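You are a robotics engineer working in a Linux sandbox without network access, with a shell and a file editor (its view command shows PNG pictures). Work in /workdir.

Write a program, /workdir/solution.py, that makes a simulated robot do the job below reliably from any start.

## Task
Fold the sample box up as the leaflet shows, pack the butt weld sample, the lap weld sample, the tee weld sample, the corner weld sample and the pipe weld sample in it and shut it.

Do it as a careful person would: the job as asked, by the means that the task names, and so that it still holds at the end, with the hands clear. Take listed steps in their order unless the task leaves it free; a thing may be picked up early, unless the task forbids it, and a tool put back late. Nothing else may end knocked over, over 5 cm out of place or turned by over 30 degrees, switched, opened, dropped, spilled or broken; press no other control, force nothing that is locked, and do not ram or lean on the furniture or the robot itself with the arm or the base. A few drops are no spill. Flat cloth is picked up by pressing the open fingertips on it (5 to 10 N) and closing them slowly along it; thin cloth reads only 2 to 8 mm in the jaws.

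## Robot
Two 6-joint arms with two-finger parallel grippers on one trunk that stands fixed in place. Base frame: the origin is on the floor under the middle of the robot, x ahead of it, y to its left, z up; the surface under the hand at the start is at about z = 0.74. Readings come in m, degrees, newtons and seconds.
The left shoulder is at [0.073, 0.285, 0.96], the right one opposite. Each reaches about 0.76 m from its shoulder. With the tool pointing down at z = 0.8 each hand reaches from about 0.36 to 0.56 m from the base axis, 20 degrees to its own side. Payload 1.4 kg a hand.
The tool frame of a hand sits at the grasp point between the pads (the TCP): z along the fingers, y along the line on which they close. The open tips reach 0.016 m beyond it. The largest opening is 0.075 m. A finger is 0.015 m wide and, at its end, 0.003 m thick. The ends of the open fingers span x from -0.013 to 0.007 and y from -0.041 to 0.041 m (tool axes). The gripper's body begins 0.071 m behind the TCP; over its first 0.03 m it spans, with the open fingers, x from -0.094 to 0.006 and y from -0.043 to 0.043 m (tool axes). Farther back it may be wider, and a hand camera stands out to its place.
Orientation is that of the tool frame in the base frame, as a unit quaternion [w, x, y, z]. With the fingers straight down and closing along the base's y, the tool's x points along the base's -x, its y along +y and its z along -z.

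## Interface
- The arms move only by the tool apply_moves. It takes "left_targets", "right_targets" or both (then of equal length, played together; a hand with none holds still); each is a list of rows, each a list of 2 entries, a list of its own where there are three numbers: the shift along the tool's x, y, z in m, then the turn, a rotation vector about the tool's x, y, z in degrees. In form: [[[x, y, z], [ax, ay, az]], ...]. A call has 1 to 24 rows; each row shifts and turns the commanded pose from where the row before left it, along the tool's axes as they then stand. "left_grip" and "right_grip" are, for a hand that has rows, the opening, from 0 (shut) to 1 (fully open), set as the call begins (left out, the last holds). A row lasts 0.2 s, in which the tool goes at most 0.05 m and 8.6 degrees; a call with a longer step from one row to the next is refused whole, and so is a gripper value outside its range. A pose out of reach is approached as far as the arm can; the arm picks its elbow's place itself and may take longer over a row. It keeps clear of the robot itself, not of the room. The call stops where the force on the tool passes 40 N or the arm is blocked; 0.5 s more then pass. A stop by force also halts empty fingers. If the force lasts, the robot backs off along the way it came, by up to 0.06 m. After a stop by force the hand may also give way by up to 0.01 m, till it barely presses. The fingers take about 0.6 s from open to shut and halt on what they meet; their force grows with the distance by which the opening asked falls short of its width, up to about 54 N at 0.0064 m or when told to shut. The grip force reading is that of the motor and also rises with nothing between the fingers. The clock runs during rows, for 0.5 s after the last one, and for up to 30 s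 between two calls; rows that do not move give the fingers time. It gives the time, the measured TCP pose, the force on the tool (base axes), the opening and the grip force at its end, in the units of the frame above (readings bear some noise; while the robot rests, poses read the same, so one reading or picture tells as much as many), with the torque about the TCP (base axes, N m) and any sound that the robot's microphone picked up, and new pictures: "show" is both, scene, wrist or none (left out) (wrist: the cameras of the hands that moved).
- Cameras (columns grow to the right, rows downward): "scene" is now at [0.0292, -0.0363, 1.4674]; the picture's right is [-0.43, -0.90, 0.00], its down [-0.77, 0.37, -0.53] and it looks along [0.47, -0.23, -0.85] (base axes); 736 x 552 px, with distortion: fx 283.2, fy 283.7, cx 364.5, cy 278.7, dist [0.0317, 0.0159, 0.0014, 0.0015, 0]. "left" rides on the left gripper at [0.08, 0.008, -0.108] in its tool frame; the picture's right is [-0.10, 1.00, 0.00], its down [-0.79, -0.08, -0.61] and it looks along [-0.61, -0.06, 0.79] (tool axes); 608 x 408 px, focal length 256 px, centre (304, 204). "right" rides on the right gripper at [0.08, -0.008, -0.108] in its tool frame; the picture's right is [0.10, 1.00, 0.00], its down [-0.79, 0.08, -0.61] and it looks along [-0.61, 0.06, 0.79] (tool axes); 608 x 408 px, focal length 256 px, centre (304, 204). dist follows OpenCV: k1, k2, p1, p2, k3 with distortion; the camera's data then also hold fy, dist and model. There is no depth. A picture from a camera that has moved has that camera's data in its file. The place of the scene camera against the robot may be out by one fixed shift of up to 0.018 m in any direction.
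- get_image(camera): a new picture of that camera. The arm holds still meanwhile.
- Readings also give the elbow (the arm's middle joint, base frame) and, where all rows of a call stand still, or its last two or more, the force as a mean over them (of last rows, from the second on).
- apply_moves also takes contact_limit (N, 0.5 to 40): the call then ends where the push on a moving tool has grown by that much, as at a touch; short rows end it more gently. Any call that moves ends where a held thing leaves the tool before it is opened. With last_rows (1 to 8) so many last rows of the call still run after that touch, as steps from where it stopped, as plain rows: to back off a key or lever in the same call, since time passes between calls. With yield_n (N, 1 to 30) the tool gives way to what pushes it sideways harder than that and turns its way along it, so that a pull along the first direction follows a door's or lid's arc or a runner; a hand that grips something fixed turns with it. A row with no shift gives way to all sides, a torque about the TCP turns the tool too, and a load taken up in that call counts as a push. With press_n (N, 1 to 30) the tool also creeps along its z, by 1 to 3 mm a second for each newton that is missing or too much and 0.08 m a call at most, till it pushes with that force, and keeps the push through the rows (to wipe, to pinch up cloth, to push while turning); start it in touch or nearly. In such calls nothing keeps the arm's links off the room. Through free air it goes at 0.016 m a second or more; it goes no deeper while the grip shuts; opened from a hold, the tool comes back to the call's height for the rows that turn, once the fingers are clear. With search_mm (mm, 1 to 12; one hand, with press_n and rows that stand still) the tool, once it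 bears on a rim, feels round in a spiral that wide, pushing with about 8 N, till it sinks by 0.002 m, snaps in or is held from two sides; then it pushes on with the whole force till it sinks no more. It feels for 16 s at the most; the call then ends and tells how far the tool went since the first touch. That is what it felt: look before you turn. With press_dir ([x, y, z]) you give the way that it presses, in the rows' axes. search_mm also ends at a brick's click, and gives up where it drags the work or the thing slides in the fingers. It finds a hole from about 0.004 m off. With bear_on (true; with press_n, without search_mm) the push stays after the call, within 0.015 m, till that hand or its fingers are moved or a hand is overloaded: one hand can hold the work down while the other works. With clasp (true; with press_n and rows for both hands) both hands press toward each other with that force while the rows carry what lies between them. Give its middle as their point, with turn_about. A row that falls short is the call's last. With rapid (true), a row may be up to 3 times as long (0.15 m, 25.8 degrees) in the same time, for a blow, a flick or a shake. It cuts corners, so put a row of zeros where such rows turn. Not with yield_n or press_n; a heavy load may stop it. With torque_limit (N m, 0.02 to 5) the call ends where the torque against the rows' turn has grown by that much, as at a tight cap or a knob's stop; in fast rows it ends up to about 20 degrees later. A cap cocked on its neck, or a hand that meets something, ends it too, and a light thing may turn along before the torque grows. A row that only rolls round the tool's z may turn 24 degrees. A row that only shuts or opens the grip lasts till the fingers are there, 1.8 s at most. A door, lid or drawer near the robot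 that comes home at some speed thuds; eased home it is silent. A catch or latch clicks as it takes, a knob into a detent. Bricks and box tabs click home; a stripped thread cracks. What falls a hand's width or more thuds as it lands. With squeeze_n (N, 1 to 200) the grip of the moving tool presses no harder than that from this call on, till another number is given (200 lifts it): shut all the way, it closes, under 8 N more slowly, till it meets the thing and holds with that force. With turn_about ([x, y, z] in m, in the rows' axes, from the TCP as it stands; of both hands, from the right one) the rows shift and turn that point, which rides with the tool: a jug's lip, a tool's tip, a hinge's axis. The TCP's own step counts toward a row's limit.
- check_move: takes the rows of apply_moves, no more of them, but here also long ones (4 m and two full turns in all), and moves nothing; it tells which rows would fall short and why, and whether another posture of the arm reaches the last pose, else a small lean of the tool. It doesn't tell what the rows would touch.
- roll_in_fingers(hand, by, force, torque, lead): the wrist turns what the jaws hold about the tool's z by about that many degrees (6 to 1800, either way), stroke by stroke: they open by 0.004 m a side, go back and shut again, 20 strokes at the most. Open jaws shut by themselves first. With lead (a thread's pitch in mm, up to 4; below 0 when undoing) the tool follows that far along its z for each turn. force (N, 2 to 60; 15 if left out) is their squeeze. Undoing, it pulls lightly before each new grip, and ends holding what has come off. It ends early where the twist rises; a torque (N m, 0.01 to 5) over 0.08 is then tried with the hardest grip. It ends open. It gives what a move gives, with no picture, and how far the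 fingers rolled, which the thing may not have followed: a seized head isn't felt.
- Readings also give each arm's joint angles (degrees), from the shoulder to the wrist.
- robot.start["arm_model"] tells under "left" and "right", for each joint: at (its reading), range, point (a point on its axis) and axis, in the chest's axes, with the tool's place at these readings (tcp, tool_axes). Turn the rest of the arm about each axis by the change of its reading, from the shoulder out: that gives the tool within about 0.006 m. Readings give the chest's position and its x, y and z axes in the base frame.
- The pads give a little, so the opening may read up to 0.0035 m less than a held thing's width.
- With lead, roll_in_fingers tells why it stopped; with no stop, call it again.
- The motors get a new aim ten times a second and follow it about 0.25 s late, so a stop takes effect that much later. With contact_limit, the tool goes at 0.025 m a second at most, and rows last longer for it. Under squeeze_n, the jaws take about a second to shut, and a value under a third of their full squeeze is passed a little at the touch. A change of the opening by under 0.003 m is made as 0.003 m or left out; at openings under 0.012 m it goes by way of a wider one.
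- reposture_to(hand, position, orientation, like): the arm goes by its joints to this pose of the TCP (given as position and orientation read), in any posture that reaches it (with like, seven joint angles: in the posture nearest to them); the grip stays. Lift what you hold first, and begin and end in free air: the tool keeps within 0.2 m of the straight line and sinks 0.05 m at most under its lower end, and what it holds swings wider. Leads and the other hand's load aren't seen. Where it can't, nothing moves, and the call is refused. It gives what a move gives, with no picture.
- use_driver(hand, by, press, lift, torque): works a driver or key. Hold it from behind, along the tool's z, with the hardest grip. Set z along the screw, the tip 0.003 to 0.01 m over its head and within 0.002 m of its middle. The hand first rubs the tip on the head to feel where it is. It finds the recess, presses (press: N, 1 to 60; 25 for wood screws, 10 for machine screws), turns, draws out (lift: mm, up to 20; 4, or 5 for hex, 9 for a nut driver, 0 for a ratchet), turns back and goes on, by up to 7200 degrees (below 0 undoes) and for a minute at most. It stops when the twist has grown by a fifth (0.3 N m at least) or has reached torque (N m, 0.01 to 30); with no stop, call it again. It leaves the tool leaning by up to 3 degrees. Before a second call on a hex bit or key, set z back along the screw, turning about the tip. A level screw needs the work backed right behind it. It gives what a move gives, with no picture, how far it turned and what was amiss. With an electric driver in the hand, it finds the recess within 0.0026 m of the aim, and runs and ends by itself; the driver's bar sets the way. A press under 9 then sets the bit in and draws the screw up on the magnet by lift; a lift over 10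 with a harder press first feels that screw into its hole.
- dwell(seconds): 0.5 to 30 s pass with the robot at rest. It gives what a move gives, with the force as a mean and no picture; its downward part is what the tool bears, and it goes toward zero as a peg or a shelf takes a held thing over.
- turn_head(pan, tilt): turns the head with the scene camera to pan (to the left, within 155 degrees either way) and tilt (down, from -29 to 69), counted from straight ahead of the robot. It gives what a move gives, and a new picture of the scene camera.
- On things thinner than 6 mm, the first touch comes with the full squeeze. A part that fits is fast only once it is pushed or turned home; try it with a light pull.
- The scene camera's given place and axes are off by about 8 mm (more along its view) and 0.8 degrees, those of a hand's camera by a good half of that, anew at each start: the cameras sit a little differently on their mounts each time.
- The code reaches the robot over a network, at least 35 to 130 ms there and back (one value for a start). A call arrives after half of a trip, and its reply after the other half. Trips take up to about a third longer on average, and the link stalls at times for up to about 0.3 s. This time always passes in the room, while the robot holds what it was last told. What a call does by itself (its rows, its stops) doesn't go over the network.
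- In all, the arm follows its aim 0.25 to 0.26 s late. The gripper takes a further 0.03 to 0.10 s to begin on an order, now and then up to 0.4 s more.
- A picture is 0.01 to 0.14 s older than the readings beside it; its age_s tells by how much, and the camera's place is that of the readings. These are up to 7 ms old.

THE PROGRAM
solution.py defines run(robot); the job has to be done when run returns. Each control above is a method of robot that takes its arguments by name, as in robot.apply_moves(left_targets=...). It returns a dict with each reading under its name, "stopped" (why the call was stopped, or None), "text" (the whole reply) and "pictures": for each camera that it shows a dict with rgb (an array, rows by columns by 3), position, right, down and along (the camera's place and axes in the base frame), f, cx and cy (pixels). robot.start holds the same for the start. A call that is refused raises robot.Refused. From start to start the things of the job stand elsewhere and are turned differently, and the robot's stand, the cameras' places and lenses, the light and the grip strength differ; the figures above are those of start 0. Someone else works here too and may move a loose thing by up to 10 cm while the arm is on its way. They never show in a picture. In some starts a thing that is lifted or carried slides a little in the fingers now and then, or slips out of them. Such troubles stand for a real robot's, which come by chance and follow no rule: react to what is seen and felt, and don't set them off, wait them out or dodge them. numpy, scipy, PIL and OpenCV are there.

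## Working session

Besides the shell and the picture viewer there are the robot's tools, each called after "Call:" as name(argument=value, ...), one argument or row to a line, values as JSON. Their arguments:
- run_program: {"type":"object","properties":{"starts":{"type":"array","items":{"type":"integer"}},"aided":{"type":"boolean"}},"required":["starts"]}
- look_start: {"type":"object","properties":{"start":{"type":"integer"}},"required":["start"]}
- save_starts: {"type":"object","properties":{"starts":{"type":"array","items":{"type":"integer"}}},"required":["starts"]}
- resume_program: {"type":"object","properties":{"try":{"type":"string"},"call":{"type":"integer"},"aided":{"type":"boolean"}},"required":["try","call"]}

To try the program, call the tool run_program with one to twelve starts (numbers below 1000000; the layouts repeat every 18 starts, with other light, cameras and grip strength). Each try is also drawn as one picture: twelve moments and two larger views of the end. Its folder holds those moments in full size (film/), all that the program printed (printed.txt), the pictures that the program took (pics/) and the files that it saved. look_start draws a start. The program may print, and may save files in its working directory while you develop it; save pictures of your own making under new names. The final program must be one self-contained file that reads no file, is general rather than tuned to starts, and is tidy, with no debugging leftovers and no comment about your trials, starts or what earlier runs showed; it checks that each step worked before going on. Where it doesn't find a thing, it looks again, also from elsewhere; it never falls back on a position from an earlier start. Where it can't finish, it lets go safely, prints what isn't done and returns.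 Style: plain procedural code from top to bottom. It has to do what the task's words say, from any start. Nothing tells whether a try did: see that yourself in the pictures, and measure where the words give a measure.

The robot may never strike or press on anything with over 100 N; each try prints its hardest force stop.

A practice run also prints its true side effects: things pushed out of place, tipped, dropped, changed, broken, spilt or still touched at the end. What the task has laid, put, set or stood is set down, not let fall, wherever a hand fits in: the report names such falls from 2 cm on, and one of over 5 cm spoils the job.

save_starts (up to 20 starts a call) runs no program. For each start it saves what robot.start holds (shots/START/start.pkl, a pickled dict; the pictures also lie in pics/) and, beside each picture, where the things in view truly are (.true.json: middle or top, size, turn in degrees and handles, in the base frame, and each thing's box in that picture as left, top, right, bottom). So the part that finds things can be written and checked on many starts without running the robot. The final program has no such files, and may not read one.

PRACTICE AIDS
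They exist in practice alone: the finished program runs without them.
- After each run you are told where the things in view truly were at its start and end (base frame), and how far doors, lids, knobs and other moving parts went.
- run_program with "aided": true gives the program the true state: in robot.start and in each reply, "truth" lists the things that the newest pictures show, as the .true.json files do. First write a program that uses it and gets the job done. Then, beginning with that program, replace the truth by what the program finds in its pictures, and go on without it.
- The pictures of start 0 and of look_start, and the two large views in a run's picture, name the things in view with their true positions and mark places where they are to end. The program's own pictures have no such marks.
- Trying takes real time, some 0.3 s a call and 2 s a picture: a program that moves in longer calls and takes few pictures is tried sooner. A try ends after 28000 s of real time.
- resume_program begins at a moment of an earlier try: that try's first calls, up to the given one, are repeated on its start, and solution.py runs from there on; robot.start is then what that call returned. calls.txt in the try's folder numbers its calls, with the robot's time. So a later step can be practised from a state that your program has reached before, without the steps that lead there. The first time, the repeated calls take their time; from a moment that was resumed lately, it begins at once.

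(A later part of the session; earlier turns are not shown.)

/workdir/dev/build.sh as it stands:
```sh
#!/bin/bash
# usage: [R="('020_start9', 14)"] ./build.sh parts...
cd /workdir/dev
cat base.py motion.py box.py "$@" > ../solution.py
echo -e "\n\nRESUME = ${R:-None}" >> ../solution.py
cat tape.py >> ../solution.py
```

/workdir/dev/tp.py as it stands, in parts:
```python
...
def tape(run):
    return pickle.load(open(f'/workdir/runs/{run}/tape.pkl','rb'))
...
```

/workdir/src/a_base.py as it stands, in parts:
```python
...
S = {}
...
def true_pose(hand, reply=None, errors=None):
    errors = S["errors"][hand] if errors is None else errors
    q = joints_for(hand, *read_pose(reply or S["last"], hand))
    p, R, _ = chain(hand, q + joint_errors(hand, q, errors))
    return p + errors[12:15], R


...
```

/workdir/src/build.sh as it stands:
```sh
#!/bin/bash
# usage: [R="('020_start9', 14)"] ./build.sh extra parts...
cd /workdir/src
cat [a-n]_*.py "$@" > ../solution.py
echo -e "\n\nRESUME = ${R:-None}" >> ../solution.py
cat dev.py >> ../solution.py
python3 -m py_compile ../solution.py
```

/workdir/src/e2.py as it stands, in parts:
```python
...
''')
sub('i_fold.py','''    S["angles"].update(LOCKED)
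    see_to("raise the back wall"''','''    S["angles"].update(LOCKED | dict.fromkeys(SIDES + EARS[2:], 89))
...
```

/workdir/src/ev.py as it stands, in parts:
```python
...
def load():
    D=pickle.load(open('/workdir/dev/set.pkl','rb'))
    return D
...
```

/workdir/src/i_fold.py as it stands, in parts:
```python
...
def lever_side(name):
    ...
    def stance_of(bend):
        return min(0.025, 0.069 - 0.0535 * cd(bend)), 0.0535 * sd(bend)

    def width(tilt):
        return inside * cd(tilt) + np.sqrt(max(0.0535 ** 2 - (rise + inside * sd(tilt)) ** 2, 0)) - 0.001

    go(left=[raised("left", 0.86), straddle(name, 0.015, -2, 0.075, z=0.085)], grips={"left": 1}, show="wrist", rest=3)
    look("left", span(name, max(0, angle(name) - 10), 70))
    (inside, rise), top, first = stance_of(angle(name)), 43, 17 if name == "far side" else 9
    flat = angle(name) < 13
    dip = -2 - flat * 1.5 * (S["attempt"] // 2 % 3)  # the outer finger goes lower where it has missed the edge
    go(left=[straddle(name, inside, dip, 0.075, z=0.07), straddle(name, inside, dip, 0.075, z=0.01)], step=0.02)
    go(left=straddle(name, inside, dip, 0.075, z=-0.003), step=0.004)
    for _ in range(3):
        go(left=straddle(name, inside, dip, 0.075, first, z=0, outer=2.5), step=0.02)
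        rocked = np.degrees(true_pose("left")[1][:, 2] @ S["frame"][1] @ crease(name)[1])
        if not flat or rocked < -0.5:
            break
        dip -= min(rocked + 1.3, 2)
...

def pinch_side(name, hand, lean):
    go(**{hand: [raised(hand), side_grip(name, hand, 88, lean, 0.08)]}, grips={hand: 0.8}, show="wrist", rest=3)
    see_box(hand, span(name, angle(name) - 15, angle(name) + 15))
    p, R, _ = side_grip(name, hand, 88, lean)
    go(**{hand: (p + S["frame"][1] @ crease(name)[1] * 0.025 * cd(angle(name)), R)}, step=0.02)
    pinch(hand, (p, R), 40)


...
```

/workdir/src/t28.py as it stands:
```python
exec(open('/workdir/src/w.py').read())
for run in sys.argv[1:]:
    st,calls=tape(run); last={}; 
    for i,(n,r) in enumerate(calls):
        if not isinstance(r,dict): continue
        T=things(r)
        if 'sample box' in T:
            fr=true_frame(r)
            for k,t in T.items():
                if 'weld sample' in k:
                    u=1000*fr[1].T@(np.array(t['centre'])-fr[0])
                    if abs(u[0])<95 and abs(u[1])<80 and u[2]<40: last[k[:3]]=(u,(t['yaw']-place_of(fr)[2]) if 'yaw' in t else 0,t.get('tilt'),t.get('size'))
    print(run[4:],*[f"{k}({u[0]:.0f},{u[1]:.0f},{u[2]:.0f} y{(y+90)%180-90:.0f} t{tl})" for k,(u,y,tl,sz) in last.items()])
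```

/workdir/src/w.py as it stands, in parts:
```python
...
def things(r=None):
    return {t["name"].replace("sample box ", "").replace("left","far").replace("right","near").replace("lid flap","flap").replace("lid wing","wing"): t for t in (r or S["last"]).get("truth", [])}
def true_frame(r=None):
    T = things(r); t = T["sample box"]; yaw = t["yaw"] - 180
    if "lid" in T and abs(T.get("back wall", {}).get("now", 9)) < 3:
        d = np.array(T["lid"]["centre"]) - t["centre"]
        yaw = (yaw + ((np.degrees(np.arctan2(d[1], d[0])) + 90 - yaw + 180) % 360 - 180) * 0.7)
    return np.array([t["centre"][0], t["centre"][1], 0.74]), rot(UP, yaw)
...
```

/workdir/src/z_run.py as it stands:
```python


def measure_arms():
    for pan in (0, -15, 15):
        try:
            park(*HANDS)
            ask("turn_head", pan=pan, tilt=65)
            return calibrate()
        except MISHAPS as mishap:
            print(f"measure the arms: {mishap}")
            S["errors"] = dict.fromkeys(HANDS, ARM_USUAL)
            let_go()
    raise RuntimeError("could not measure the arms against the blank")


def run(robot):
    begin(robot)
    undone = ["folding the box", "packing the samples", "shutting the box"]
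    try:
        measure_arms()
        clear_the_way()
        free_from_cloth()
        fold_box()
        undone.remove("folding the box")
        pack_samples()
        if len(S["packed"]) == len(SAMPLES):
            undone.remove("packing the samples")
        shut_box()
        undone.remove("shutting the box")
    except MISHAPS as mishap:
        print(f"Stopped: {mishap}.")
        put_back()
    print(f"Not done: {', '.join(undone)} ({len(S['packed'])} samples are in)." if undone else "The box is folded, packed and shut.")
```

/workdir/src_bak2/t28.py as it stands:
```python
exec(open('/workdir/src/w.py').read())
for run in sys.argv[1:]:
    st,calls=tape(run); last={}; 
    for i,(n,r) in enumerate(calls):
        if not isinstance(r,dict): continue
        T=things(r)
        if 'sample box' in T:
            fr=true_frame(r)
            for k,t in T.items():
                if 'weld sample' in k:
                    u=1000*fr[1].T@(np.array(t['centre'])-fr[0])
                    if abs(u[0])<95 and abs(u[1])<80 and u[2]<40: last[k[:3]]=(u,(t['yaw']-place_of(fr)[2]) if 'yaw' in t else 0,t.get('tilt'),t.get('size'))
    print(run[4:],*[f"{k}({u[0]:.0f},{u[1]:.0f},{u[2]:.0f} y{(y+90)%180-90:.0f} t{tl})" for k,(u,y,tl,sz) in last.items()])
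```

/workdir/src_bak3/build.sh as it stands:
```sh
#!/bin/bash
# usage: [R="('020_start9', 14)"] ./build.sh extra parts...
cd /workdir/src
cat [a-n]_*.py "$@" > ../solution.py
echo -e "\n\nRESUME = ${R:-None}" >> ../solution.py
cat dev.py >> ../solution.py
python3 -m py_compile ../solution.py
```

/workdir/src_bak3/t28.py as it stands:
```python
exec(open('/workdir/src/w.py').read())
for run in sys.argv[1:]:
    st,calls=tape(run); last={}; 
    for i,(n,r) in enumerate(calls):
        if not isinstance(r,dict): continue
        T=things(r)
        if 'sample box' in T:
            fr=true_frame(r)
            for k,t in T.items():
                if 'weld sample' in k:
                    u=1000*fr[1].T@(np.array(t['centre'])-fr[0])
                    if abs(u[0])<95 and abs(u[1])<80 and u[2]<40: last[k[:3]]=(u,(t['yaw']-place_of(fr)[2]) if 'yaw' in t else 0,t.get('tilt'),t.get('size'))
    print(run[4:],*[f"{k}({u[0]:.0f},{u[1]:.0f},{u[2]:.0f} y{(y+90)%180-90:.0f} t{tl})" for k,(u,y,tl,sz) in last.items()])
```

```bash
cd /workdir/src; python3 t28.py $(cd ../runs; ls -d 068_*) | cut -c1-200; grep -n -B3 -A6 "not where\|are empty" ../runs/068_start56/log.txt ../runs/068_start71/log.txt -h | cut -c1-210
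```

```text
start54 pip(44,22,15 y-55 t0) cor(-63,24,15 y-90 t0) tee(44,-39,15 y-89 t0) lap(-51,-44,11 y0 t0) but(1,7,11 y0 t0)
start55 pip(55,26,15 y-22 t0) tee(-57,19,15 y88 t0) lap(45,-35,11 y0 t0) but(-42,-34,11 y89 t0) cor(-4,15,15 y1 t0)
start56 pip(51,21,15 y-57 t0) but(-60,11,11 y-1 t0) lap(37,-47,11 y-89 t0) cor(-34,-44,15 y88 t0) tee(-4,4,15 y-2 t0)
start58 cor(48,17,15 y-89 t0) lap(-48,18,11 y-1 t0) but(52,-41,11 y1 t0) tee(-49,-39,15 y-90 t0) pip(1,-3,15 y-4 t0)
start60 but(51,18,11 y0 t0) tee(-49,20,15 y-90 t0) pip(52,-37,15 y44 t0) lap(-47,-43,11 y-1 t0) cor(2,-12,15 y-90 t0)
start61 cor(50,24,15 y-90 t0) but(-56,22,11 y0 t0) tee(47,-39,15 y-88 t0) lap(-53,-40,11 y2 t0) pip(-3,-7,15 y-87 t0)
start62 pip(45,18,15 y-86 t0) cor(-66,19,15 y-89 t0) but(49,-38,11 y1 t0) tee(-53,-36,15 y-90 t0) lap(-2,-14,11 y0 t0)
start66 cor(50,25,15 y-89 t0) but(-55,18,11 y0 t0) lap(45,-38,11 y-1 t0) tee(-51,-37,15 y89 t0) pip(-2,-32,15 y-73 t0)
start67 pip(47,27,15 y49 t0) but(-56,17,11 y0 t0) tee(45,-36,15 y89 t0) lap(-51,-42,11 y1 t0) cor(-3,-8,15 y-90 t0)
start68 cor(49,18,15 y89 t0) lap(-53,19,11 y1 t0) pip(46,-42,15 y-34 t0) tee(-45,-46,15 y0 t0) but(-6,6,11 y-1 t0)
start70 pip(46,21,15 y15 t0) but(-55,21,11 y0 t0) lap(44,-37,11 y0 t0) cor(-55,-38,15 y-89 t0) tee(-2,-5,15 y-90 t0)
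start71 pip(53,21,15 y-10 t0) cor(-56,28,15 y-90 t0) lap(40,-37,11 y0 t0) tee(-52,-37,15 y89 t0) but(-2,23,11 y69 t0)
56-[r BAD 122/0.29] #304 t=747 box=(374,140,4.0) err=(3,-2,0.0) frontW=89 top=80/83 innerW=100/96 backW=26 flap=-20/59 Fside=89 Fwing=87 Ffe=89 Fbe=84 Nside=89 Nwing=89/86 Nfe=89 Nbe=82/86
57-[r BAD 85/0.21] #305 t=752 box=(374,140,4.0) err=(3,-2,0.0) frontW=89 top=80/83 innerW=100/96 backW=26 flap=-20/59 Fside=89 Fwing=87 Ffe=89 Fbe=84 Nside=89 Nwing=89/86 Nfe=89 Nbe=82/86
58-[r BAD 121/0.28] #306 t=755 box=(374,140,4.0) err=(3,-2,0.0) frontW=89 top=80/83 innerW=100/96 backW=26 flap=-20/59 Fside=89 Fwing=87 Ffe=89 Fbe=84 Nside=89 Nwing=89/86 Nfe=89 Nbe=82/86
59:fold the flap: the box is not where it was
60-[r ok 211/0.44] #315 t=789 box=(371,143,4.3) err=(0,2,0.3) frontW=89 top=80/83 innerW=100/96 backW=28 flap=57/59 Fside=89 Fwing=87 Ffe=89 Fbe=84 Nside=89 Nwing=89/86 Nfe=89 Nbe=82/86
61-  pinch #318 take_hold short -0
62-[r ok 224/0.47] #325 t=810 box=(343,126,-1.7) err=(0,1,0.3) frontW=89 top=80/83 innerW=100/96 backW=26 flap=57/59 Fside=89 Fwing=87 Ffe=89 Fbe=84 Nside=89 Nwing=89/86 Nfe=89 Nbe=82/86
63-  pick #330 pipe(391,-352,0,y0,q0.83)~5 {'heading': 350.0, 'tilt': 20.0, 'width': 0.0331}
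64-[r ok 122/0.44] #332 t=830 box=(343,127,-1.5) err=(-0,2,0.5) frontW=89 top=80/83 innerW=100/96 backW=26 flap=57/59 Fside=89 Fwing=87 Ffe=89 Fbe=84 Nside=89 Nwing=89/86 Nfe=89 Nbe=82/86
65-  down #337 [0.393 0.149 0.743] 88 18
--
80-  down #388 [0.289 0.095 0.743] 87 28
81-[r ok 123/0.41] #389 t=959 box=(336,120,0.1) err=(1,-1,0.1) frontW=89 top=80/83 innerW=100/96 backW=26 flap=57/59 Fside=89 Fwing=87 Ffe=89 Fbe=86 Nside=89 Nwing=89/86 Nfe=89 Nbe=82
82-  contents 4 []
83:pack a sample: the fingers are empty
84-[r ok 220/0.47] #413 t=1013 box=(336,121,0.1) err=(1,-0,0.1) frontW=89 top=80/83 innerW=100/96 backW=27 flap=57/59 Fside=89 Fwing=87 Ffe=89 Fbe=86 Nside=89 Nwing=89/86 Nfe=89 Nbe=82
85-[r ok 128/0.44] #414 t=1018 box=(336,123,0.0) err=(1,2,0.0) frontW=89 top=80/83 innerW=100/96 backW=27 flap=57/59 Fside=89 Fwing=87 Ffe=89 Fbe=86 Nside=89 Nwing=89/86 Nfe=89 Nbe=85
86-  contents 4 []
87-  samples edge -0.576 tee(683,-433,0,y72,q0.84)~7
88-  pick #424 tee(692,-441,0,y72,q0.98)~15 {'heading': 342.0, 'tilt': 41.0, 'width': 0.0495}
89-[r ok 104/0.44] #426 t=1055 box=(335,119,0.0) err=(0,-2,0.0) frontW=89 top=80/83 innerW=100/96 backW=27 flap=57/59 Fside=89 Fwing=87 Ffe=89 Fbe=86 Nside=89 Nwing=89/86 Nfe=89 Nbe=85
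--
36-[l BAD 78/0.24] #178 t=459 box=(355,135,0.0) err=(9,-29,2.0) frontW=0/24 backW=0/4 Fside=85 Ffe=84 Fbe=86 Nside=82 Nfe=89/82 Nbe=85
37-[l BAD 91/0.22] #179 t=464 box=(355,135,0.0) err=(9,-29,2.0) frontW=0/24 backW=0/4 Fside=85 Ffe=84 Fbe=86 Nside=82 Nfe=89/82 Nbe=85
38-[l BAD 71/0.17] #180 t=468 box=(355,135,0.0) err=(9,-29,2.0) frontW=0/24 backW=0/4 Fside=85 Ffe=84 Fbe=86 Nside=82 Nfe=89/82 Nbe=85
39:raise the front wall: the box is not where it was
40-[l ok 104/0.46] #185 t=478 box=(345,164,-2.7) err=(-1,-0,-0.7) frontW=25 backW=0/4 Fside=84 Ffe=84 Fbe=86 Nside=82 Nfe=89/82 Nbe=85
41-[l ok 191/0.58] #195 t=498 box=(339,142,-0.5) err=(-0,3,0.5) frontW=25 backW=0/4 Fside=84 Ffe=84 Fbe=86 Nside=82 Nfe=89/82 Nbe=85
42-  dragged to [0.335 0.135 0.   ]
43-  pinch #198 raise_front_wall short 5
44-[l ok 102/0.50] #206 t=524 box=(349,133,-0.4) err=(1,-0,0.6) frontW=39 backW=0/4 Fside=85 Ffe=84 Fbe=86 Nside=80 Nfe=89/83 Nbe=85
45-  pinch #209 roll_front_wall short 0
--
77-  down #344 [0.29  0.1   0.743] 88 28
78-[r ok 165/0.56] #345 t=847 box=(340,130,-2.6) err=(5,-2,-0.6) frontW=89 top=80 innerW=100 backW=21 flap=58 Fside=89 Fwing=87 Ffe=89 Fbe=86 Nside=89 Nwing=87 Nfe=89 Nbe=86
79-  contents 4 []
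80:pack a sample: the fingers are empty
81-[r ok 220/0.46] #358 t=876 box=(338,131,-2.4) err=(3,-1,-0.4) frontW=89 top=80 innerW=100 backW=22 flap=58 Fside=89 Fwing=87 Ffe=89 Fbe=86 Nside=89 Nwing=87 Nfe=89 Nbe=86
82-[r ok 162/0.56] #359 t=881 box=(339,130,-2.5) err=(4,-2,-0.5) frontW=89 top=80 innerW=100 backW=22 flap=58 Fside=89 Fwing=87 Ffe=89 Fbe=87 Nside=89 Nwing=87 Nfe=89 Nbe=87
83-  contents 4 []
84-  samples edge -0.429 butt(447,-423,5,y156,q0.62)~7
85-  pick #369 lap(451,-416,10,y0,q0.71)~but9 {'heading': 270.0, 'tilt': 45.0, 'width': 0.0557}
86-[r ok 147/0.56] #371 t=918 box=(336,132,-1.9) err=(1,0,0.1) frontW=89 top=80 innerW=100 backW=22 flap=58 Fside=89 Fwing=87 Ffe=89 Fbe=87 Nside=89 Nwing=87 Nfe=89 Nbe=87
```

```bash
cd /workdir/src; grep -n "Nside" ../runs/068_start68/log.txt | head -32 | cut -c1-130; cat g_pick.py
```

```text
32:[l ok 256/0.81] #170 t=450 box=(361,144,-0.2) err=(-1,2,-0.2) Fside=86 Ffe=0/-8 Fbe=0/-8 Nside=7/1
33:[l ok 281/0.81] #177 t=465 box=(363,144,-0.3) err=(-2,3,-0.3) Fside=85 Ffe=0/-8 Fbe=0/-8 Nside=9/3
34:[l ok 261/0.84] #178 t=467 box=(363,144,-0.3) err=(-2,3,-0.3) Fside=86 Ffe=0/-8 Fbe=0/-8 Nside=9/3
35:[l ok 285/0.81] #185 t=483 box=(365,143,-0.3) err=(-1,2,-0.3) Fside=85 Ffe=0/-8 Fbe=0/-8 Nside=10/3
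36:[l ok 260/0.85] #186 t=485 box=(364,144,-0.3) err=(-2,3,-0.3) Fside=85 Ffe=0/-8 Fbe=0/-8 Nside=9/3
37:[l ok 281/0.80] #193 t=501 box=(365,143,-0.4) err=(-1,2,0.6) Fside=85 Ffe=0/-8 Fbe=0/-8 Nside=10/4
38:[l ok 262/0.84] #194 t=503 box=(364,144,-0.5) err=(-2,3,0.5) Fside=86 Ffe=0/-8 Fbe=0/-8 Nside=9/4
39:[l ok 274/0.80] #201 t=518 box=(364,143,-0.4) err=(-1,2,0.6) Fside=85 Ffe=0/-8 Fbe=0/-8 Nside=11/4
40:[l ok 258/0.83] #202 t=520 box=(363,143,-0.4) err=(-2,2,0.6) Fside=85 Ffe=0/-8 Fbe=0/-8 Nside=9/4
41:[l ok 281/0.80] #209 t=535 box=(363,142,-0.1) err=(-1,3,-0.1) Fside=85 Ffe=0/-8 Fbe=0/-8 Nside=11/4
42:[l ok 263/0.84] #210 t=538 box=(362,142,-0.2) err=(-2,3,-0.2) Fside=85 Ffe=0/-8 Fbe=0/-8 Nside=10/4
43:[l ok 278/0.79] #217 t=552 box=(361,142,0.1) err=(-1,3,0.1) Fside=85 Ffe=0/-8 Fbe=0/-8 Nside=17/10
44:[l ok 265/0.85] #218 t=554 box=(360,142,0.1) err=(-2,3,0.1) Fside=86 Ffe=0/-8 Fbe=0/-8 Nside=17/10
45:[l ok 267/0.76] #225 t=569 box=(364,142,-0.2) err=(-1,3,0.8) Fside=85 Ffe=0/-8 Fbe=0/-8 Nside=31
46:[l ok 249/0.80] #226 t=572 box=(363,142,-0.3) err=(-2,3,0.7) Fside=86 Ffe=0/-8 Fbe=0/-8 Nside=32/29
48:[l ok 260/0.68] #235 t=590 box=(338,121,-0.1) err=(-1,3,-0.1) Fside=85 Ffe=0/-8 Fbe=0/-8 Nside=69
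49:[r ok 146/0.62] #237 t=599 box=(336,119,0.1) err=(-3,1,0.1) Fside=85 Ffe=0/-8 Fbe=0/-7 Nside=69
51:[r ok 117/0.55] #246 t=619 box=(332,133,0.0) err=(-4,-3,0.0) Fside=82 Ffe=0/-8 Fbe=0/-7 Nside=86/82
52:[l ok 215/0.57] #250 t=631 box=(333,137,-0.0) err=(-3,1,-0.0) Fside=84 Ffe=0/-8 Fbe=0/-7 Nside=83
54:[l ok 190/0.68] #259 t=658 box=(335,138,0.4) err=(-1,2,0.4) Fside=85 Ffe=0/-8 Fbe=86 Nside=83
56:[l ok 267/0.62] #268 t=681 box=(335,138,0.2) err=(-1,2,0.2) Fside=82/86 Ffe=0/-8 Fbe=86 Nside=83 Nbe=84/87
58:[l ok 185/0.71] #277 t=706 box=(333,138,0.7) err=(-3,2,0.7) Fside=86 Ffe=84 Fbe=86 Nside=85/83 Nbe=84/87
60:[l ok 244/0.61] #286 t=730 box=(333,137,0.6) err=(-3,1,0.6) Fside=87 Ffe=84 Fbe=86 Nside=87/83 Nfe=90/84 Nbe=84/87
62:[l ok 107/0.43] #299 t=765 box=(350,136,-0.7) err=(-3,3,0.3) frontW=40 Fside=85 Ffe=84 Fbe=86 Nside=87/82 Nfe=90/83 Nbe=84/86
65:[l ok 157/0.45] #334 t=831 box=(349,132,-0.3) err=(-4,0,1.7) frontW=89 top=80/83 innerW=100/96 Fside=85/89 Ffe=84/90 Fbe=86 Nsi
68:[r ok 249/0.67] #348 t=865 box=(354,141,-8.4) err=(1,-0,-0.4) frontW=89 top=80/83 innerW=100/96 backW=27 Fside=89 Ffe=89 Fbe=86
70:[r ok 210/0.66] #358 t=892 box=(353,143,-8.0) err=(-1,1,0.0) frontW=89 top=80/83 innerW=100/96 backW=27 Fside=89 Fwing=87 Ffe=8
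71:[r ok 238/0.60] #361 t=900 box=(367,166,3.5) err=(-1,1,-0.5) frontW=89 top=80/83 innerW=100/96 backW=27 Fside=89 Fwing=87 Ffe=8
73:[r ok 245/0.61] #371 t=931 box=(367,165,3.6) err=(-2,0,-0.4) frontW=89 top=80/83 innerW=100/96 backW=27 Fside=89 Fwing=87 Ffe=8
74:[r ok 234/0.58] #374 t=936 box=(370,140,3.5) err=(0,1,0.5) frontW=89 top=80/83 innerW=100/96 backW=27 Fside=89 Fwing=87 Ffe=89 
76:[r ok 259/0.66] #383 t=961 box=(369,139,3.5) err=(-1,0,0.5) frontW=89 top=80/83 innerW=100/96 backW=20 flap=58 Fside=89 Fwing=8
77:[r ok 303/0.63] #390 t=975 box=(340,127,-3.2) err=(-1,0,-0.2) frontW=89 top=80/83 innerW=100/96 backW=21 flap=58 Fside=89 Fwing


def hand_balls(pose, opening):
    """Centres and radii of balls that stand for the right hand and its wrist; the first fifty are the fingers."""
    slices = ((0.014, -0.009, 0.003), (0.002, -0.023, 0.006), (-0.014, -0.039, 0.01), (-0.034, -0.058, 0.016), (-0.056, -0.082, 0.026))
    balls = [(x, side * (opening + thick) / 2, z, thick / 2) for z, front, thick in slices for x in np.linspace(front, 0.005 - thick / 2, 5) for side in (-1, 1)]
    balls += [(x, y, -0.087, 0.016) for x in np.linspace(-0.08, -0.008, 4) for y in np.linspace(-0.033, 0.033, 4)]
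    balls = np.array(balls + [(0.08, -0.008, -0.108, 0.022), (0.04, -0.005, -0.108, 0.01), (-0.044, 0, -0.125, 0.04), (-0.044, 0, -0.165, 0.04)])
    centres, q = pose[0] + balls[:, :3] @ pose[1].T, joints_for("right", *pose)
    pitch = q[1:4].sum() - 90
    motor = centres[-1] + 0.055 * np.array([sd(pitch) * cd(q[0]), sd(pitch) * sd(q[0]), cd(pitch)])
    return np.vstack([centres, motor]), np.r_[balls[:, 3], 0.042]


def box_points(frame, angles):
    """Points all over the box's panels."""
    points = []
    for name in PANELS:
        corners = outline(name, angles)
        rim = np.concatenate([np.linspace(a, b, int(np.linalg.norm(b - a) / 0.012) + 2) for a, b in zip(corners, np.roll(corners, 1, 0))])
        points += [rim, rim[::2] * 0.66 + corners.mean(0) * 0.34, rim[::4] * 0.3 + corners.mean(0) * 0.7]
    return frame[0] + np.concatenate(points) @ frame[1].T


def obstacles(near, spare):
    """Balls that stand for the raised parts of the box near a place and for all loose samples but one."""
    points = box_points(S["frame"], S["angles"])
    balls = [(*p, 0.003) for p in points if p[2] > TABLE + 0.012 and apart(p, near) < 0.25]
    balls += [(*(other["foot"] + [s * cd(other["yaw"]), s * sd(other["yaw"]), 0.008]), 0.021)
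              for other in S["samples"] if other is not spare for s in (-0.011, 0.011)]
    return np.array(balls + [(0, 0, 0, 0)])


def wall_gap(pose, opening):
    """How far the right hand stays from the wall along the table's right edge."""
    centres, radii = hand_balls(pose, opening)
    return (centres[:, 1] - radii).min() - S["table_edge"] + 0.012


def clearance(pose, opening, balls):
    """How far the right hand stays from these balls, the table, the robot's platform and, on its way in too, the wall."""
    centres, radii = hand_balls(pose, opening)
    x, _, z = centres.T
    return min((cdist(centres, balls[:, :3]) - radii[:, None] - balls[:, 3]).min(), (z - radii)[50:].min() - TABLE,
               (np.maximum(x - 0.16, z - 0.865) - radii).min(), wall_gap(pose, opening) - max(0, 0.03 * pose[1][1, 2]))


def bearing(point):
    return np.degrees(np.arctan2(point[1] + 0.3, point[0] - 0.06))


def tip_on(foot, heading, tilt):
    """Where the fingers' lowest corner goes so that the pads lie about the middle of a sample."""
    return foot - (0.011 - 0.00024 * tilt) * np.array([cd(heading), sd(heading), 0])


def plan_grip(sample, liked=None, spare=None):
    """The best way to take a sample: heading, tilt, opening, and what speaks against it."""
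    balls, plans = obstacles(sample["foot"], spare or sample), []
    for heading in sample["yaw"] + np.arange(0, 360, 10):
        askew = 0 if sample["kind"] == "pipe" else abs((heading - sample["yaw"] + 90) % 180 - 90)
        for tilt in (4, 12, 20, 28, 35, 41, 45):
            pose = leaning(tip_on(sample["foot"], heading, tilt), heading, tilt)
            room = margin("right", *pose)
            if room > 1 and margin("right", pose[0] - 0.07 * pose[1][:, 2], pose[1]) > 1:
                opening = 0.073 if askew >= 15 else 0.058 if wall_gap(pose, 0.058) > 0.008 else 0.05
                cost = abs(tilt - 20) / 50 + min(askew / 20, 1 + (90 - askew) / 20) + max(0, 10 - room) / 15
                cost += 200 * max(0, 0.01 - clearance(pose, opening, balls)) + abs((heading - bearing(sample["foot"]) + 180) % 360 - 180) / 400
                cost += sum(0.4 + 0.8 * (cd(heading - tried) > cd(25)) for foot, tried in S["misses"] if apart(foot, sample["foot"]) < 0.025)
                plans.append((heading, tilt, opening, cost + (0 if liked is None else 0.3 * (1 - cd(heading - liked)))))
    return min(plans, key=lambda plan: plan[-1], default=(bearing(sample["foot"]), 45, 0.073, np.inf))


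def travel(goal, height=None):
    """Aims that take the right hand up to height, else to above the lid's flap, then across and over to goal."""
    (p, R, _), (q, Q) = S["aim"]["right"], goal[:2]
    height = height or TABLE + max(0.15, outline("flap", S["angles"])[:, 2].max() + 0.047)
    p, q = np.r_[p[:2], max(p[2], height)], np.r_[q[:2], max(q[2], height)]
    halfway = chain("right", (joints_for("right", p, R) + joints_for("right", q, Q)) / 2)[1]
    return [(p, R), ((p + q) / 2, halfway), (q, Q), goal]


def look_at(sample, heading, tilt):
    """Hover over a sample and measure it anew."""
    tip = tip_on(sample["foot"], heading, tilt)
    for extra in range(0, 60, 5):
        pose = leaning(tip + 0.02 * UP, heading, min(tilt + extra, 50), 0.07 + max(0, tilt + extra - 50) / 300)
        if margin("right", *pose) > 3:
            break
    pose[0][1] += max(0, 0.012 - wall_gap(pose, 0.075))
    near = apart(pose[0], S["aim"]["right"][0]) < 0.12 and sample["foot"][1] < S["frame"][0][1] - 0.38
    r = go(right=pose if near else travel(pose), grips={"right": 1}, show="wrist", rest=3)
    prepare(r["pictures"]["right"])
    seen = fit_sample(hand_camera("right", r), sample["foot"], 0.028, sample)
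    if seen["quality"] < 0.4:
        S["misses"].append((sample["foot"], heading))
        raise RuntimeError("it is not where it was seen")
    sample.update(seen, quality=max(seen["quality"], 0.9 * sample["quality"]))
    stretch = np.clip(apart(seen["foot"], (0.06, -0.3)) - 0.55, 0, 0.13)
    sample["foot"] = seen["foot"] + (0.006 + 0.1 * stretch) * rot(UP, heading)[:, 0]  # a stretched arm sees things too near


def draw_near(sample):
    """Set the shut fingertips on or behind a sample that lies too far off for a grip, with the hand on its side, and slide it nearer."""
    def reaching(back, height, press=0):
        return sample["foot"] + (0.02 - back) * ahead + height * UP - R @ TIP, R, np.r_[-press * UP, np.cross(R @ TIP, -press * UP)]

    ahead = rot(UP, bearing(sample["foot"]) - 4)[:, 0]
    R = axes(ahead * sd(56) - UP * cd(56), np.cross(UP, ahead))
    go(right=[reaching(0.08, 0.11), reaching(0, 0.045)], grips={"right": 0}, squeeze_n=30, rest=1)
    go(right=reaching(0, 0.003), step=0.004)
    height = min(tip_of("right")[2] - sample["foot"][2], 0.018)
    press = 7 if height > 0.011 else 0
    go(right=reaching(0, height, press))
    go(right=reaching(0.08, height, press), step=0.006)
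    go(right=[reaching(0.08, height), reaching(0.09, 0.11)], step=0.015, rest=0)
    sample["foot"] = sample["foot"] - 0.055 * ahead


def pick(sample):
    """Take a sample and lift it a little."""
    heading, tilt, *_ = plan_grip(sample)
    for _ in range(5):
        before, liked = sample["foot"], heading
        look_at(sample, heading, tilt)
        heading, tilt, opening, cost = plan_grip(sample, liked)
        if cost == np.inf:
            draw_near(sample)
        elif apart(before, sample["foot"]) < 0.006 and cd(heading - liked) > cd(25):
            break
    if cost == np.inf:
        raise RuntimeError("it lies out of reach")
    misses = sum(apart(foot, sample["foot"]) < 0.025 for foot, _ in S["misses"])
    tip = tip_on(sample["foot"], heading, tilt) + (0, 0.009, 0, -0.009)[misses % 4] * rot(UP, heading)[:, 0]
    S["misses"].append((sample["foot"], heading))
    go(right=leaning(tip + 0.012 * UP, heading, tilt, 0.03), grips={"right": opening / 0.075}, step=0.025, rest=1)
    go(right=[leaning(tip + 0.01 * UP, heading, tilt), leaning(tip - 0.002 * UP, heading, tilt)], step=0.005)
    if tip_of("right")[2] > tip[2] + 0.013:
        raise RuntimeError("the fingers landed on something")
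    width = shut("right", leaning(tip - 0.001 * UP, heading, tilt), 45)
    S["hold"] = dict(foot=sample["foot"], heading=heading, tilt=tilt, width=width)
    go(right=leaning(tip + 0.025 * UP, heading, tilt), step=0.01)
    check_hold()
    S["misses"].pop()


def holding():
    return S["hold"] is not None and S["last"]["right_width"] > 0.0015


def check_hold():
    if not holding():
        raise RuntimeError("the fingers are empty")


def set_down(foot, heading, tilt, height=None):
    """Carry what the right hand holds to foot, at this height or else above the lid's flap, set it down and let go."""
    tip = tip_on(np.asarray(foot), heading, tilt)
    go(right=travel(leaning(np.r_[tip[:2], height or 0.83], heading, tilt), height), step=0.03, rest=0)
    go(right=leaning(tip + 0.012 * UP, heading, tilt), step=0.015, rest=1)
    check_hold()
    go(right=leaning(tip - 0.002 * UP, heading, tilt), step=0.005)
    S["hold"] = None
    go(right=leaning(tip, heading, tilt), grips={"right": min(1, (S["last"]["right_width"] + 0.011) / 0.075)}, rest=3)
    go(right=[leaning(tip + 0.03 * UP, heading, tilt), leaning(tip + 0.085 * UP, heading, tilt)], step=0.02, rest=0)


def distance_to(mask):
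    return CELL * cv2.distanceTransform((~mask).astype(np.uint8), cv2.DIST_L2, 5)


def room_from_blank(places):
    """For each cell of the table, how far it is from the flat blank at any of these places."""
    swept = np.zeros(CELLS, np.uint8)
    for origin, B in map(frame_of, places):
        for name in PANELS:
            cv2.fillPoly(swept, [np.int32(((origin + outline(name, {}) @ B.T)[:, :2] - CORNER)[:, ::-1] / CELL)], 1)
    return distance_to(swept > 0)


def cell_of(point):
    return tuple(np.round((np.asarray(point)[:2] - CORNER) / CELL).clip(0, np.subtract(CELLS, 1)).astype(int))


def free_spot(sample, room):
    """A level place near the right arm that is clear of the blank, the wall and the other samples."""
    x, y = CORNER[:, None, None] + CELL * np.indices(CELLS)
    wood, plate = (distance_to(cv2.morphologyEx(S[key].astype(np.uint8), cv2.MORPH_CLOSE, np.ones((5, 5))) == 0) for key in ("wood", "plate"))
    crowd = np.min([np.hypot(x - other["foot"][0], y - other["foot"][1]) for other in S["samples"] if other is not sample] + [np.ones(CELLS)], axis=0)
    lacks = (0.034 - np.maximum(wood, plate), 0.056 - room, 0.072 - crowd, S["table_edge"] + 0.055 - y, 0.27 - x, np.hypot(x - 0.06, y + 0.3) - 0.52)
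    cost = 30 * np.maximum(lacks, 0).sum(0) + 0.3 * np.hypot(x - sample["foot"][0], y - sample["foot"][1]) - np.minimum(crowd, 0.1)
    cell = np.unravel_index(cost.argmin(), CELLS)
    return np.array([x[cell], y[cell], TABLE + PLATE * (plate[cell] > wood[cell])])


def set_aside(sample, room):
    """Put the held sample down on a free spot, lying so that it is easy to take again."""
    foot, hold = free_spot(sample, room), S["hold"]
    heading, tilt, *_ = plan_grip(dict(sample, foot=foot, kind="pipe"), spare=sample)
    set_down(foot, heading, max(tilt, min(hold["tilt"], 35) - 8), 0.79)
    sample.update(foot=foot, yaw=sample["yaw"] + heading - hold["heading"])
```

```bash
cd /workdir/src; cat x7.py; sed -n 28,33p ../runs/068_start68/log.txt | cut -c1-100; sed -n '169,170p' ../runs/068_start68/calls.txt | cut -c1-100;  sed -n '95,97p' ../runs/066_start37/calls.txt | cut -c1-100; python3 - <<'E'
exec(open('/workdir/src/w.py').read())
for run,n in (('068_start68',169),('066_start37',96)):
    st,calls=tape(run); print(calls[n-1][1]['time_s'])
E
cat > t48.py <<'E'
exec(open('/workdir/src/w.py').read())
run=sys.argv[1]; S.update(pickle.load(open(f'/workdir/runs/{run}/cal.pkl','rb')))
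st,calls=tape(run)
for i in range(int(sys.argv[2]),min(len(calls),int(sys.argv[3]))+1):
    r=calls[i-1][1]; T=things(r)
    if 'sample box' in T: fr=true_frame(r)
    if 'left_width' not in r: continue
    p,R=true_pose('left',r); w=r['left_width']; B=fr[1]
    a=[1000*B.T@(p+R@[0,s*w/2,0.016]-fr[0]) for s in (-1,1)]; a.sort(key=lambda x:abs(x[0]))
    Z=B.T@R[:,2]
    print(i,f"box {1000*fr[0][0]:.0f} in({a[0][0]:.0f},{a[0][2]:.1f}) out({a[1][0]:.0f},{a[1][2]:.1f}) t{np.degrees(-Z[0]):.1f} F{np.round(B.T@r['left_wrist_force'])} g{r['left_finger_force']:.0f} w{1000*w:.0f}",T.get('near side',{}).get('now'))
E
python3 t48.py 068_start68 170 217 | grep -v "w75.*None" | head -50
```

```text
_lever = lever_side


def lever_side(name):
    if name == "near side":
        S["attempt"] += 2
    return _lever(name)


def raise_front_wall():
    raise SystemError("end of test")
[l ok 243/0.67] #159 t=424 box=(360,142,0.0) err=(-2,1,0.0) Fside=80
  pinch #162 pinch_side short -4
[l ok 248/0.72] #168 t=444 box=(359,144,0.2) err=(-3,2,0.2) Fside=81/85 Ffe=0/-8 Fbe=0/-8
[l ok 251/0.67] #169 t=447 box=(360,144,-0.3) err=(-2,2,-0.3) Fside=85 Ffe=0/-8 Fbe=0/-8
[l ok 256/0.81] #170 t=450 box=(361,144,-0.2) err=(-1,2,-0.2) Fside=86 Ffe=0/-8 Fbe=0/-8 Nside=7/1
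[l ok 281/0.81] #177 t=465 box=(363,144,-0.3) err=(-2,3,-0.3) Fside=85 Ffe=0/-8 Fbe=0/-8 Nside=9/3
169 447.4 s apply_moves
170 450.4 s apply_moves
95 255.5 s apply_moves
96 258.4 s apply_moves
97 261.3 s apply_moves
447.4
258.4
170 box 362 in(-81,84.9) out(-156,82.7) t-1.7 F[ 0. -1. -0.] g0 w75 1.2
171 box 362 in(-79,8.4) out(-154,6.6) t-1.4 F[-0. -0.  1.] g0 w75 1.2
172 box 362 in(-80,3.7) out(-154,1.9) t-1.4 F[-4. -2. 11.] g0 w75 1.2
173 box 362 in(-81,2.4) out(-156,1.3) t-0.8 F[-5. -2. 20.] g0 w75 1.2
174 box 364 in(-93,3.9) out(-146,3.5) t-0.4 F[-0. -1.  3.] g2 w53 2.4
175 box 364 in(-95,6.2) out(-115,24.7) t37.5 F[-2. -1. 12.] g0 w27 0.1
176 box 365 in(-97,9.6) out(-148,64.3) t40.0 F[-0. -1.  4.] g0 w74 2.7
177 box 365 in(-82,120.5) out(-157,120.7) t0.2 F[ 1. -1.  2.] g0 w75 2.7
178 box 365 in(-82,81.6) out(-157,80.0) t-1.2 F[0. 0. 1.] g0 w75 2.7
179 box 365 in(-81,7.8) out(-155,5.9) t-1.5 F[-0. -1.  1.] g0 w75 2.7
180 box 365 in(-81,3.4) out(-155,1.5) t-1.5 F[-4. -2. 12.] g0 w74 2.7
181 box 365 in(-82,2.5) out(-157,1.5) t-0.8 F[-4. -2. 21.] g0 w75 2.7
182 box 365 in(-92,3.7) out(-145,3.3) t-0.4 F[-1. -0.  5.] g2 w53 4.3
183 box 365 in(-96,6.7) out(-106,15.6) t37.3 F[-2. -0. 11.] g0 w13 0.8
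184 box 366 in(-94,9.6) out(-145,63.8) t39.5 F[0. 0. 1.] g0 w75 3.4
185 box 366 in(-81,121.1) out(-156,121.1) t0.1 F[-0. -1.  1.] g0 w75 3.4
186 box 366 in(-82,80.7) out(-157,79.2) t-1.2 F[ 2.  0. -0.] g0 w75 3.4
187 box 366 in(-82,8.6) out(-157,5.1) t-2.7 F[-0. -0.  0.] g0 w75 3.4
188 box 366 in(-81,4.8) out(-156,1.3) t-2.7 F[ 1. -0. 16.] g0 w75 3.4
189 box 366 in(-82,2.7) out(-157,1.0) t-1.3 F[ 2. -1. 21.] g0 w75 3.4
190 box 365 in(-94,3.8) out(-145,2.9) t-1.1 F[-1.  0.  6.] g3 w51 5.5
191 box 365 in(-95,6.4) out(-110,20.5) t37.7 F[-2. -1. 12.] g0 w20 1.6
192 box 365 in(-92,9.1) out(-144,63.5) t39.7 F[ 1. -0.  2.] g0 w75 3.6
193 box 366 in(-80,121.4) out(-155,121.7) t0.3 F[ 0. -0.  0.] g0 w75 3.6
194 box 366 in(-81,82.8) out(-156,80.9) t-1.5 F[1. 1. 0.] g0 w75 3.6
195 box 366 in(-82,8.6) out(-157,4.9) t-2.8 F[-1. -1.  0.] g0 w75 3.6
196 box 366 in(-83,4.9) out(-158,1.3) t-2.8 F[-0.  0. 15.] g0 w75 3.6
197 box 366 in(-83,2.7) out(-158,1.2) t-1.1 F[-0. -1. 21.] g0 w75 3.6
198 box 364 in(-94,3.9) out(-145,3.1) t-0.9 F[-1.  0.  5.] g3 w52 6.0
199 box 364 in(-95,6.4) out(-113,23.5) t37.8 F[-3. -0. 13.] g0 w25 1.5
200 box 364 in(-92,8.9) out(-143,63.3) t39.5 F[ 1. -0.  3.] g0 w74 3.7
201 box 365 in(-79,121.1) out(-154,121.4) t0.2 F[ 2. -1. -0.] g0 w74 3.7
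202 box 365 in(-81,83.4) out(-156,81.6) t-1.3 F[-0.  0.  1.] g0 w74 3.7
203 box 365 in(-82,9.0) out(-156,3.6) t-4.1 F[1. 0. 0.] g0 w74 3.7
204 box 365 in(-82,6.5) out(-156,1.2) t-4.1 F[-1.  0. 20.] g0 w74 3.7
205 box 365 in(-83,3.2) out(-157,0.9) t-1.7 F[ 1. -1. 24.] g0 w74 3.7
206 box 362 in(-91,3.8) out(-146,2.2) t-1.7 F[-1. -0.  9.] g2 w54 5.2
207 box 362 in(-92,5.7) out(-113,25.8) t38.0 F[ 0.  2. 13.] g0 w29 4.4
208 box 362 in(-93,8.8) out(-144,63.3) t40.0 F[ 1. -0.  2.] g0 w75 4.4
209 box 364 in(-79,121.2) out(-154,121.6) t0.3 F[ 1.  0. -0.] g0 w75 4.5
210 box 364 in(-81,84.4) out(-156,82.9) t-1.2 F[1. 1. 0.] g0 w75 4.5
211 box 364 in(-82,9.0) out(-157,3.7) t-4.1 F[ 0. -0.  1.] g0 w75 4.5
212 box 364 in(-82,6.7) out(-157,1.4) t-4.1 F[-1. -1. 17.] g0 w75 4.5
213 box 364 in(-83,3.4) out(-157,1.2) t-1.6 F[ 1. -1. 24.] g0 w75 4.5
214 box 361 in(-91,3.7) out(-145,1.9) t-1.9 F[-2. -2. 10.] g2 w54 5.6
215 box 362 in(-91,5.7) out(-117,31.0) t37.7 F[ 1. -0. 14.] g0 w37 10.5
216 box 362 in(-93,9.0) out(-144,63.4) t39.9 F[0. 0. 3.] g0 w74 10.5
217 box 362 in(-79,121.3) out(-154,121.9) t0.4 F[ 1. -1. -0.] g0 w75 10.5
```

```bash
cd /workdir/src; python3 - <<'E'
import sys
sys.path.insert(0,'/workdir/src'); from ed import sub
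src=open('i_fold.py').read()
a=src.index('def lever_side'); b=src.index('def pinch_side')
f=src[a:b]
f=f.replace('17 if name == "far side" else 9','17 if name == "far side" else 14')
f=f.replace('dip = -2 - flat * 1.5 * (S["attempt"] // 2 % 3)','dip = -2')
open('x8.py','w').write('\n\n'+f+'''def pinch_side(name, hand, lean, old=pinch_side):
    if name == "near side":
        raise SystemError("end of test")
    old(name, hand, lean)


def see_to(what, act, done, hand, *choices, tries=4, old=see_to):
    old(what, act, done, hand, *choices, tries=4 if "near" in what else tries)
''')
E
R="[('068_start68',169,447.4),('066_start37',96,258.4)]" ./build.sh z_run.py x8.py
```

```text
(no output)
```

Call:
resume_program(
  try="068_start68",
  call=169,
  aided=true,
)

```text
start 68: the program ran to its end; ended at 540 s after 28 calls; force stops 0; side effects: none; picture: runs/069_start68/film.png
truly, at the start (base frame, m): sample box middle [0.357, 0.145, 0.742], turned -165.0 degrees; butt weld sample middle [0.286, -0.29, 0.748], turned 49.0 degrees; sample box inside top [0.358, 0.143, 0.744], turned -165.0 degrees; lap weld sample middle [0.286, -0.194, 0.748], turned -138.0 degrees; tee weld sample middle [0.674, -0.291, 0.752], turned 92.0 degrees; corner weld sample middle [0.356, -0.192, 0.754], turned -119.0 degrees; pipe weld sample middle [0.534, -0.294, 0.762], turned -123.0 degrees; sample box right back ear middle [0.269, 0.018, 0.742], turned to -0.0 degrees (shut 90.0, open 0.0); sample box right side middle [0.243, 0.115, 0.742], turned to 0.1 degrees (shut 90.0, open 0.0); sample box back wall middle [0.383, 0.048, 0.743], turned to -0.0 degrees (shut 90.0, open 0.0); sample box right lid wing middle [0.305, -0.075, 0.742], turned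 to 0.1 degrees (shut 90.0, open 0.0); sample box lid middle [0.407, -0.045, 0.743], turned to -0.4 degrees (shut 90.0, open 0.0); sample box lid flap middle [0.431, -0.133, 0.742], turned to -0.1 degrees (shut 90.0, open 0.0); sample box right front ear middle [0.217, 0.211, 0.742], turned to 0.1 degrees (shut 90.0, open 0.0); sample box front wall middle [0.331, 0.242, 0.742], turned to 0.0 degrees (shut 90.0, open 0.0); sample box left back ear middle [0.497, 0.079, 0.744], turned to 1.0 degrees (shut 90.0, open 0.0)
truly, at the end (base frame, m): sample box middle [0.338, 0.119, 0.742], turned 180.0 degrees; butt weld sample middle [0.286, -0.29, 0.748], turned 49.0 degrees; sample box inside top [0.338, 0.117, 0.743], turned 180.0 degrees; lap weld sample middle [0.354, -0.284, 0.748], turned 92.0 degrees; tee weld sample middle [0.674, -0.291, 0.752], turned 92.0 degrees; corner weld sample middle [0.452, -0.249, 0.762], turned -171.0 degrees; pipe weld sample middle [0.534, -0.294, 0.762], turned -123.0 degrees; sample box inner wall middle [0.339, 0.279, 0.742], turned to 0.0 degrees (shut 90.0, open 0.0); sample box right front ear middle [0.237, 0.219, 0.766], turned to -0.0 degrees (shut 90.0, open 0.0); sample box wall top middle [0.338, 0.25, 0.742], turned to -0.0 degrees (shut 90.0, open 0.0); sample box front wall middle [0.338, 0.22, 0.742], turned to 0.0 degrees (shut 90.0, open 0.0); sample box lid flap middle [0.336, -0.168, 0.742], turned to 0.1 degrees (shut 90.0, open 0.0); sample box left front ear middle [0.436, 0.218, 0.768], turned to -8.0 degrees (shut 90.0, open 0.0); sample box right side middle [0.237, 0.119, 0.766], turned to 68.8 degrees (shut 90.0, open 0.0); locking pin middle [0.488, 0.225, 0.769], turned 0.0 degrees; sample box right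 lid wing middle [0.23, -0.08, 0.742], turned to 0.8 degrees (shut 90.0, open 0.0)
truly, parts that move: sample box right back ear turns from 90 (shut) to 0 (open) degrees: -0 at the start, -3.3 to 0.8 on the way, -1.4 at the end; sample box right side turns from 90 (shut) to 0 (open) degrees: 0.1 at the start, 0.1 to 125.9 on the way, 68.8 at the end; sample box back wall turns from 90 (shut) to 0 (open) degrees: -0 at the start, -0.7 to 4.3 on the way, -0.1 at the end; sample box right lid wing turns from 90 (shut) to 0 (open) degrees: 0.1 at the start, 0.1 to 0.9 on the way, 0.8 at the end; sample box lid turns from 90 (shut) to 0 (open) degrees: -0.4 at the start, -0.4 to 0 on the way, 0 at the end; sample box lid flap turns from 90 (shut) to 0 (open) degrees: -0.1 at the start, -0.1 to 0.1 on the way, 0.1 at the end; sample box right front ear turns from 90 (shut) to 0 (open) degrees: 0.1 at the start, -0 to 1.2 on the way, -0 at the end; sample box front wall turns from 90 (shut) to 0 (open) degrees: 0 at the start, -0.1 to 0.8 on the way, 0 at the end
SystemError: end of test
```

Call:
resume_program(
  try="066_start37",
  call=96,
  aided=true,
)

```text
start 37: the program ran to its end; ended at 375 s after 42 calls; force stops 0; side effects: none; picture: runs/070_start37/film.png
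truly, at the start (base frame, m): sample box middle [0.29, 0.193, 0.741], turned 170.0 degrees; butt weld sample middle [0.601, -0.318, 0.754], turned -21.0 degrees; sample box inside top [0.29, 0.191, 0.743], turned 170.0 degrees; lap weld sample middle [0.341, -0.248, 0.748], turned 13.0 degrees; tee weld sample middle [0.567, -0.23, 0.762], turned 55.0 degrees; corner weld sample middle [0.27, -0.306, 0.752], turned 3.0 degrees; pipe weld sample middle [0.478, -0.154, 0.752], turned 86.0 degrees; sample box lid middle [0.256, 0.0, 0.741], turned to -0.0 degrees (shut 90.0, open 0.0); sample box back wall middle [0.273, 0.094, 0.741], turned to -0.0 degrees (shut 90.0, open 0.0); sample box left lid wing middle [0.361, -0.022, 0.741], turned to 0.0 degrees (shut 90.0, open 0.0); sample box left back ear middle [0.389, 0.074, 0.741], turned to 0.0 degrees (shut 90.0, open 0.0); sample box lid flap middle [0.24, -0.09, 0.741], turned to 0.0 degrees (shut 90.0, open 0.0); sample box left side middle [0.407, 0.172, 0.741], turned to -0.0 degrees (shut 90.0, open 0.0); sample box right side middle [0.174, 0.214, 0.741], turned to -0.0 degrees (shut 90.0, open 0.0); locking pin middle [0.488, 0.225, 0.769], turned 0.0 degrees; sample box front wall middle [0.308, 0.292, 0.741], turned to -0.0 degrees (shut 90.0, open 0.0)
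truly, at the end (base frame, m): sample box middle [0.34, 0.117, 0.742], turned 180.0 degrees; butt weld sample middle [0.601, -0.318, 0.754], turned -21.0 degrees; sample box inside top [0.34, 0.115, 0.743], turned 180.0 degrees; lap weld sample middle [0.341, -0.248, 0.748], turned 13.0 degrees; tee weld sample middle [0.567, -0.23, 0.762], turned 55.0 degrees; corner weld sample middle [0.27, -0.306, 0.752], turned 3.0 degrees; pipe weld sample middle [0.488, -0.179, 0.752], turned 86.0 degrees; sample box inner wall middle [0.341, 0.277, 0.742], turned to 0.1 degrees (shut 90.0, open 0.0); sample box right front ear middle [0.24, 0.217, 0.766], turned to 0.3 degrees (shut 90.0, open 0.0); sample box wall top middle [0.341, 0.247, 0.742], turned to 0.1 degrees (shut 90.0, open 0.0); sample box front wall middle [0.341, 0.217, 0.742], turned to -0.1 degrees (shut 90.0, open 0.0); sample box left front ear middle [0.439, 0.216, 0.768], turned to -6.6 degrees (shut 90.0, open 0.0); sample box lid flap middle [0.339, -0.17, 0.742], turned to 0.1 degrees (shut 90.0, open 0.0); locking pin middle [0.488, 0.225, 0.769], turned 0.0 degrees; sample box right side middle [0.239, 0.117, 0.766], turned to 69.3 degrees (shut 90.0, open 0.0); sample box right lid wing middle [0.232, -0.082, 0.742], turned to 0.5 degrees (shut 90.0, open 0.0)
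truly, parts that move: sample box lid turns from 90 (shut) to 0 (open) degrees: -0 at the start, -0 to -0 on the way, -0 at the end; sample box back wall turns from 90 (shut) to 0 (open) degrees: -0 at the start, -0.1 to 2.4 on the way, 0 at the end; sample box left lid wing turns from 90 (shut) to 0 (open) degrees: 0 at the start, 0 to 0 on the way, 0 at the end; sample box left back ear turns from 90 (shut) to 0 (open) degrees: 0 at the start, 0 to 0 on the way, 0 at the end; sample box lid flap turns from 90 (shut) to 0 (open) degrees: 0 at the start, 0 to 0.1 on the way, 0.1 at the end; sample box left side turns from 90 (shut) to 0 (open) degrees: -0 at the start, -0 to 84.6 on the way, 83.8 at the end; sample box right side turns from 90 (shut) to 0 (open) degrees: -0 at the start, -0 to 126.6 on the way, 69.3 at the end; sample box front wall turns from 90 (shut) to 0 (open) degrees: -0 at the start, -0.1 to 0.9 on the way, -0.1 at the end
Not done: folding the box, packing the samples, shutting the box (0 samples are in).
```

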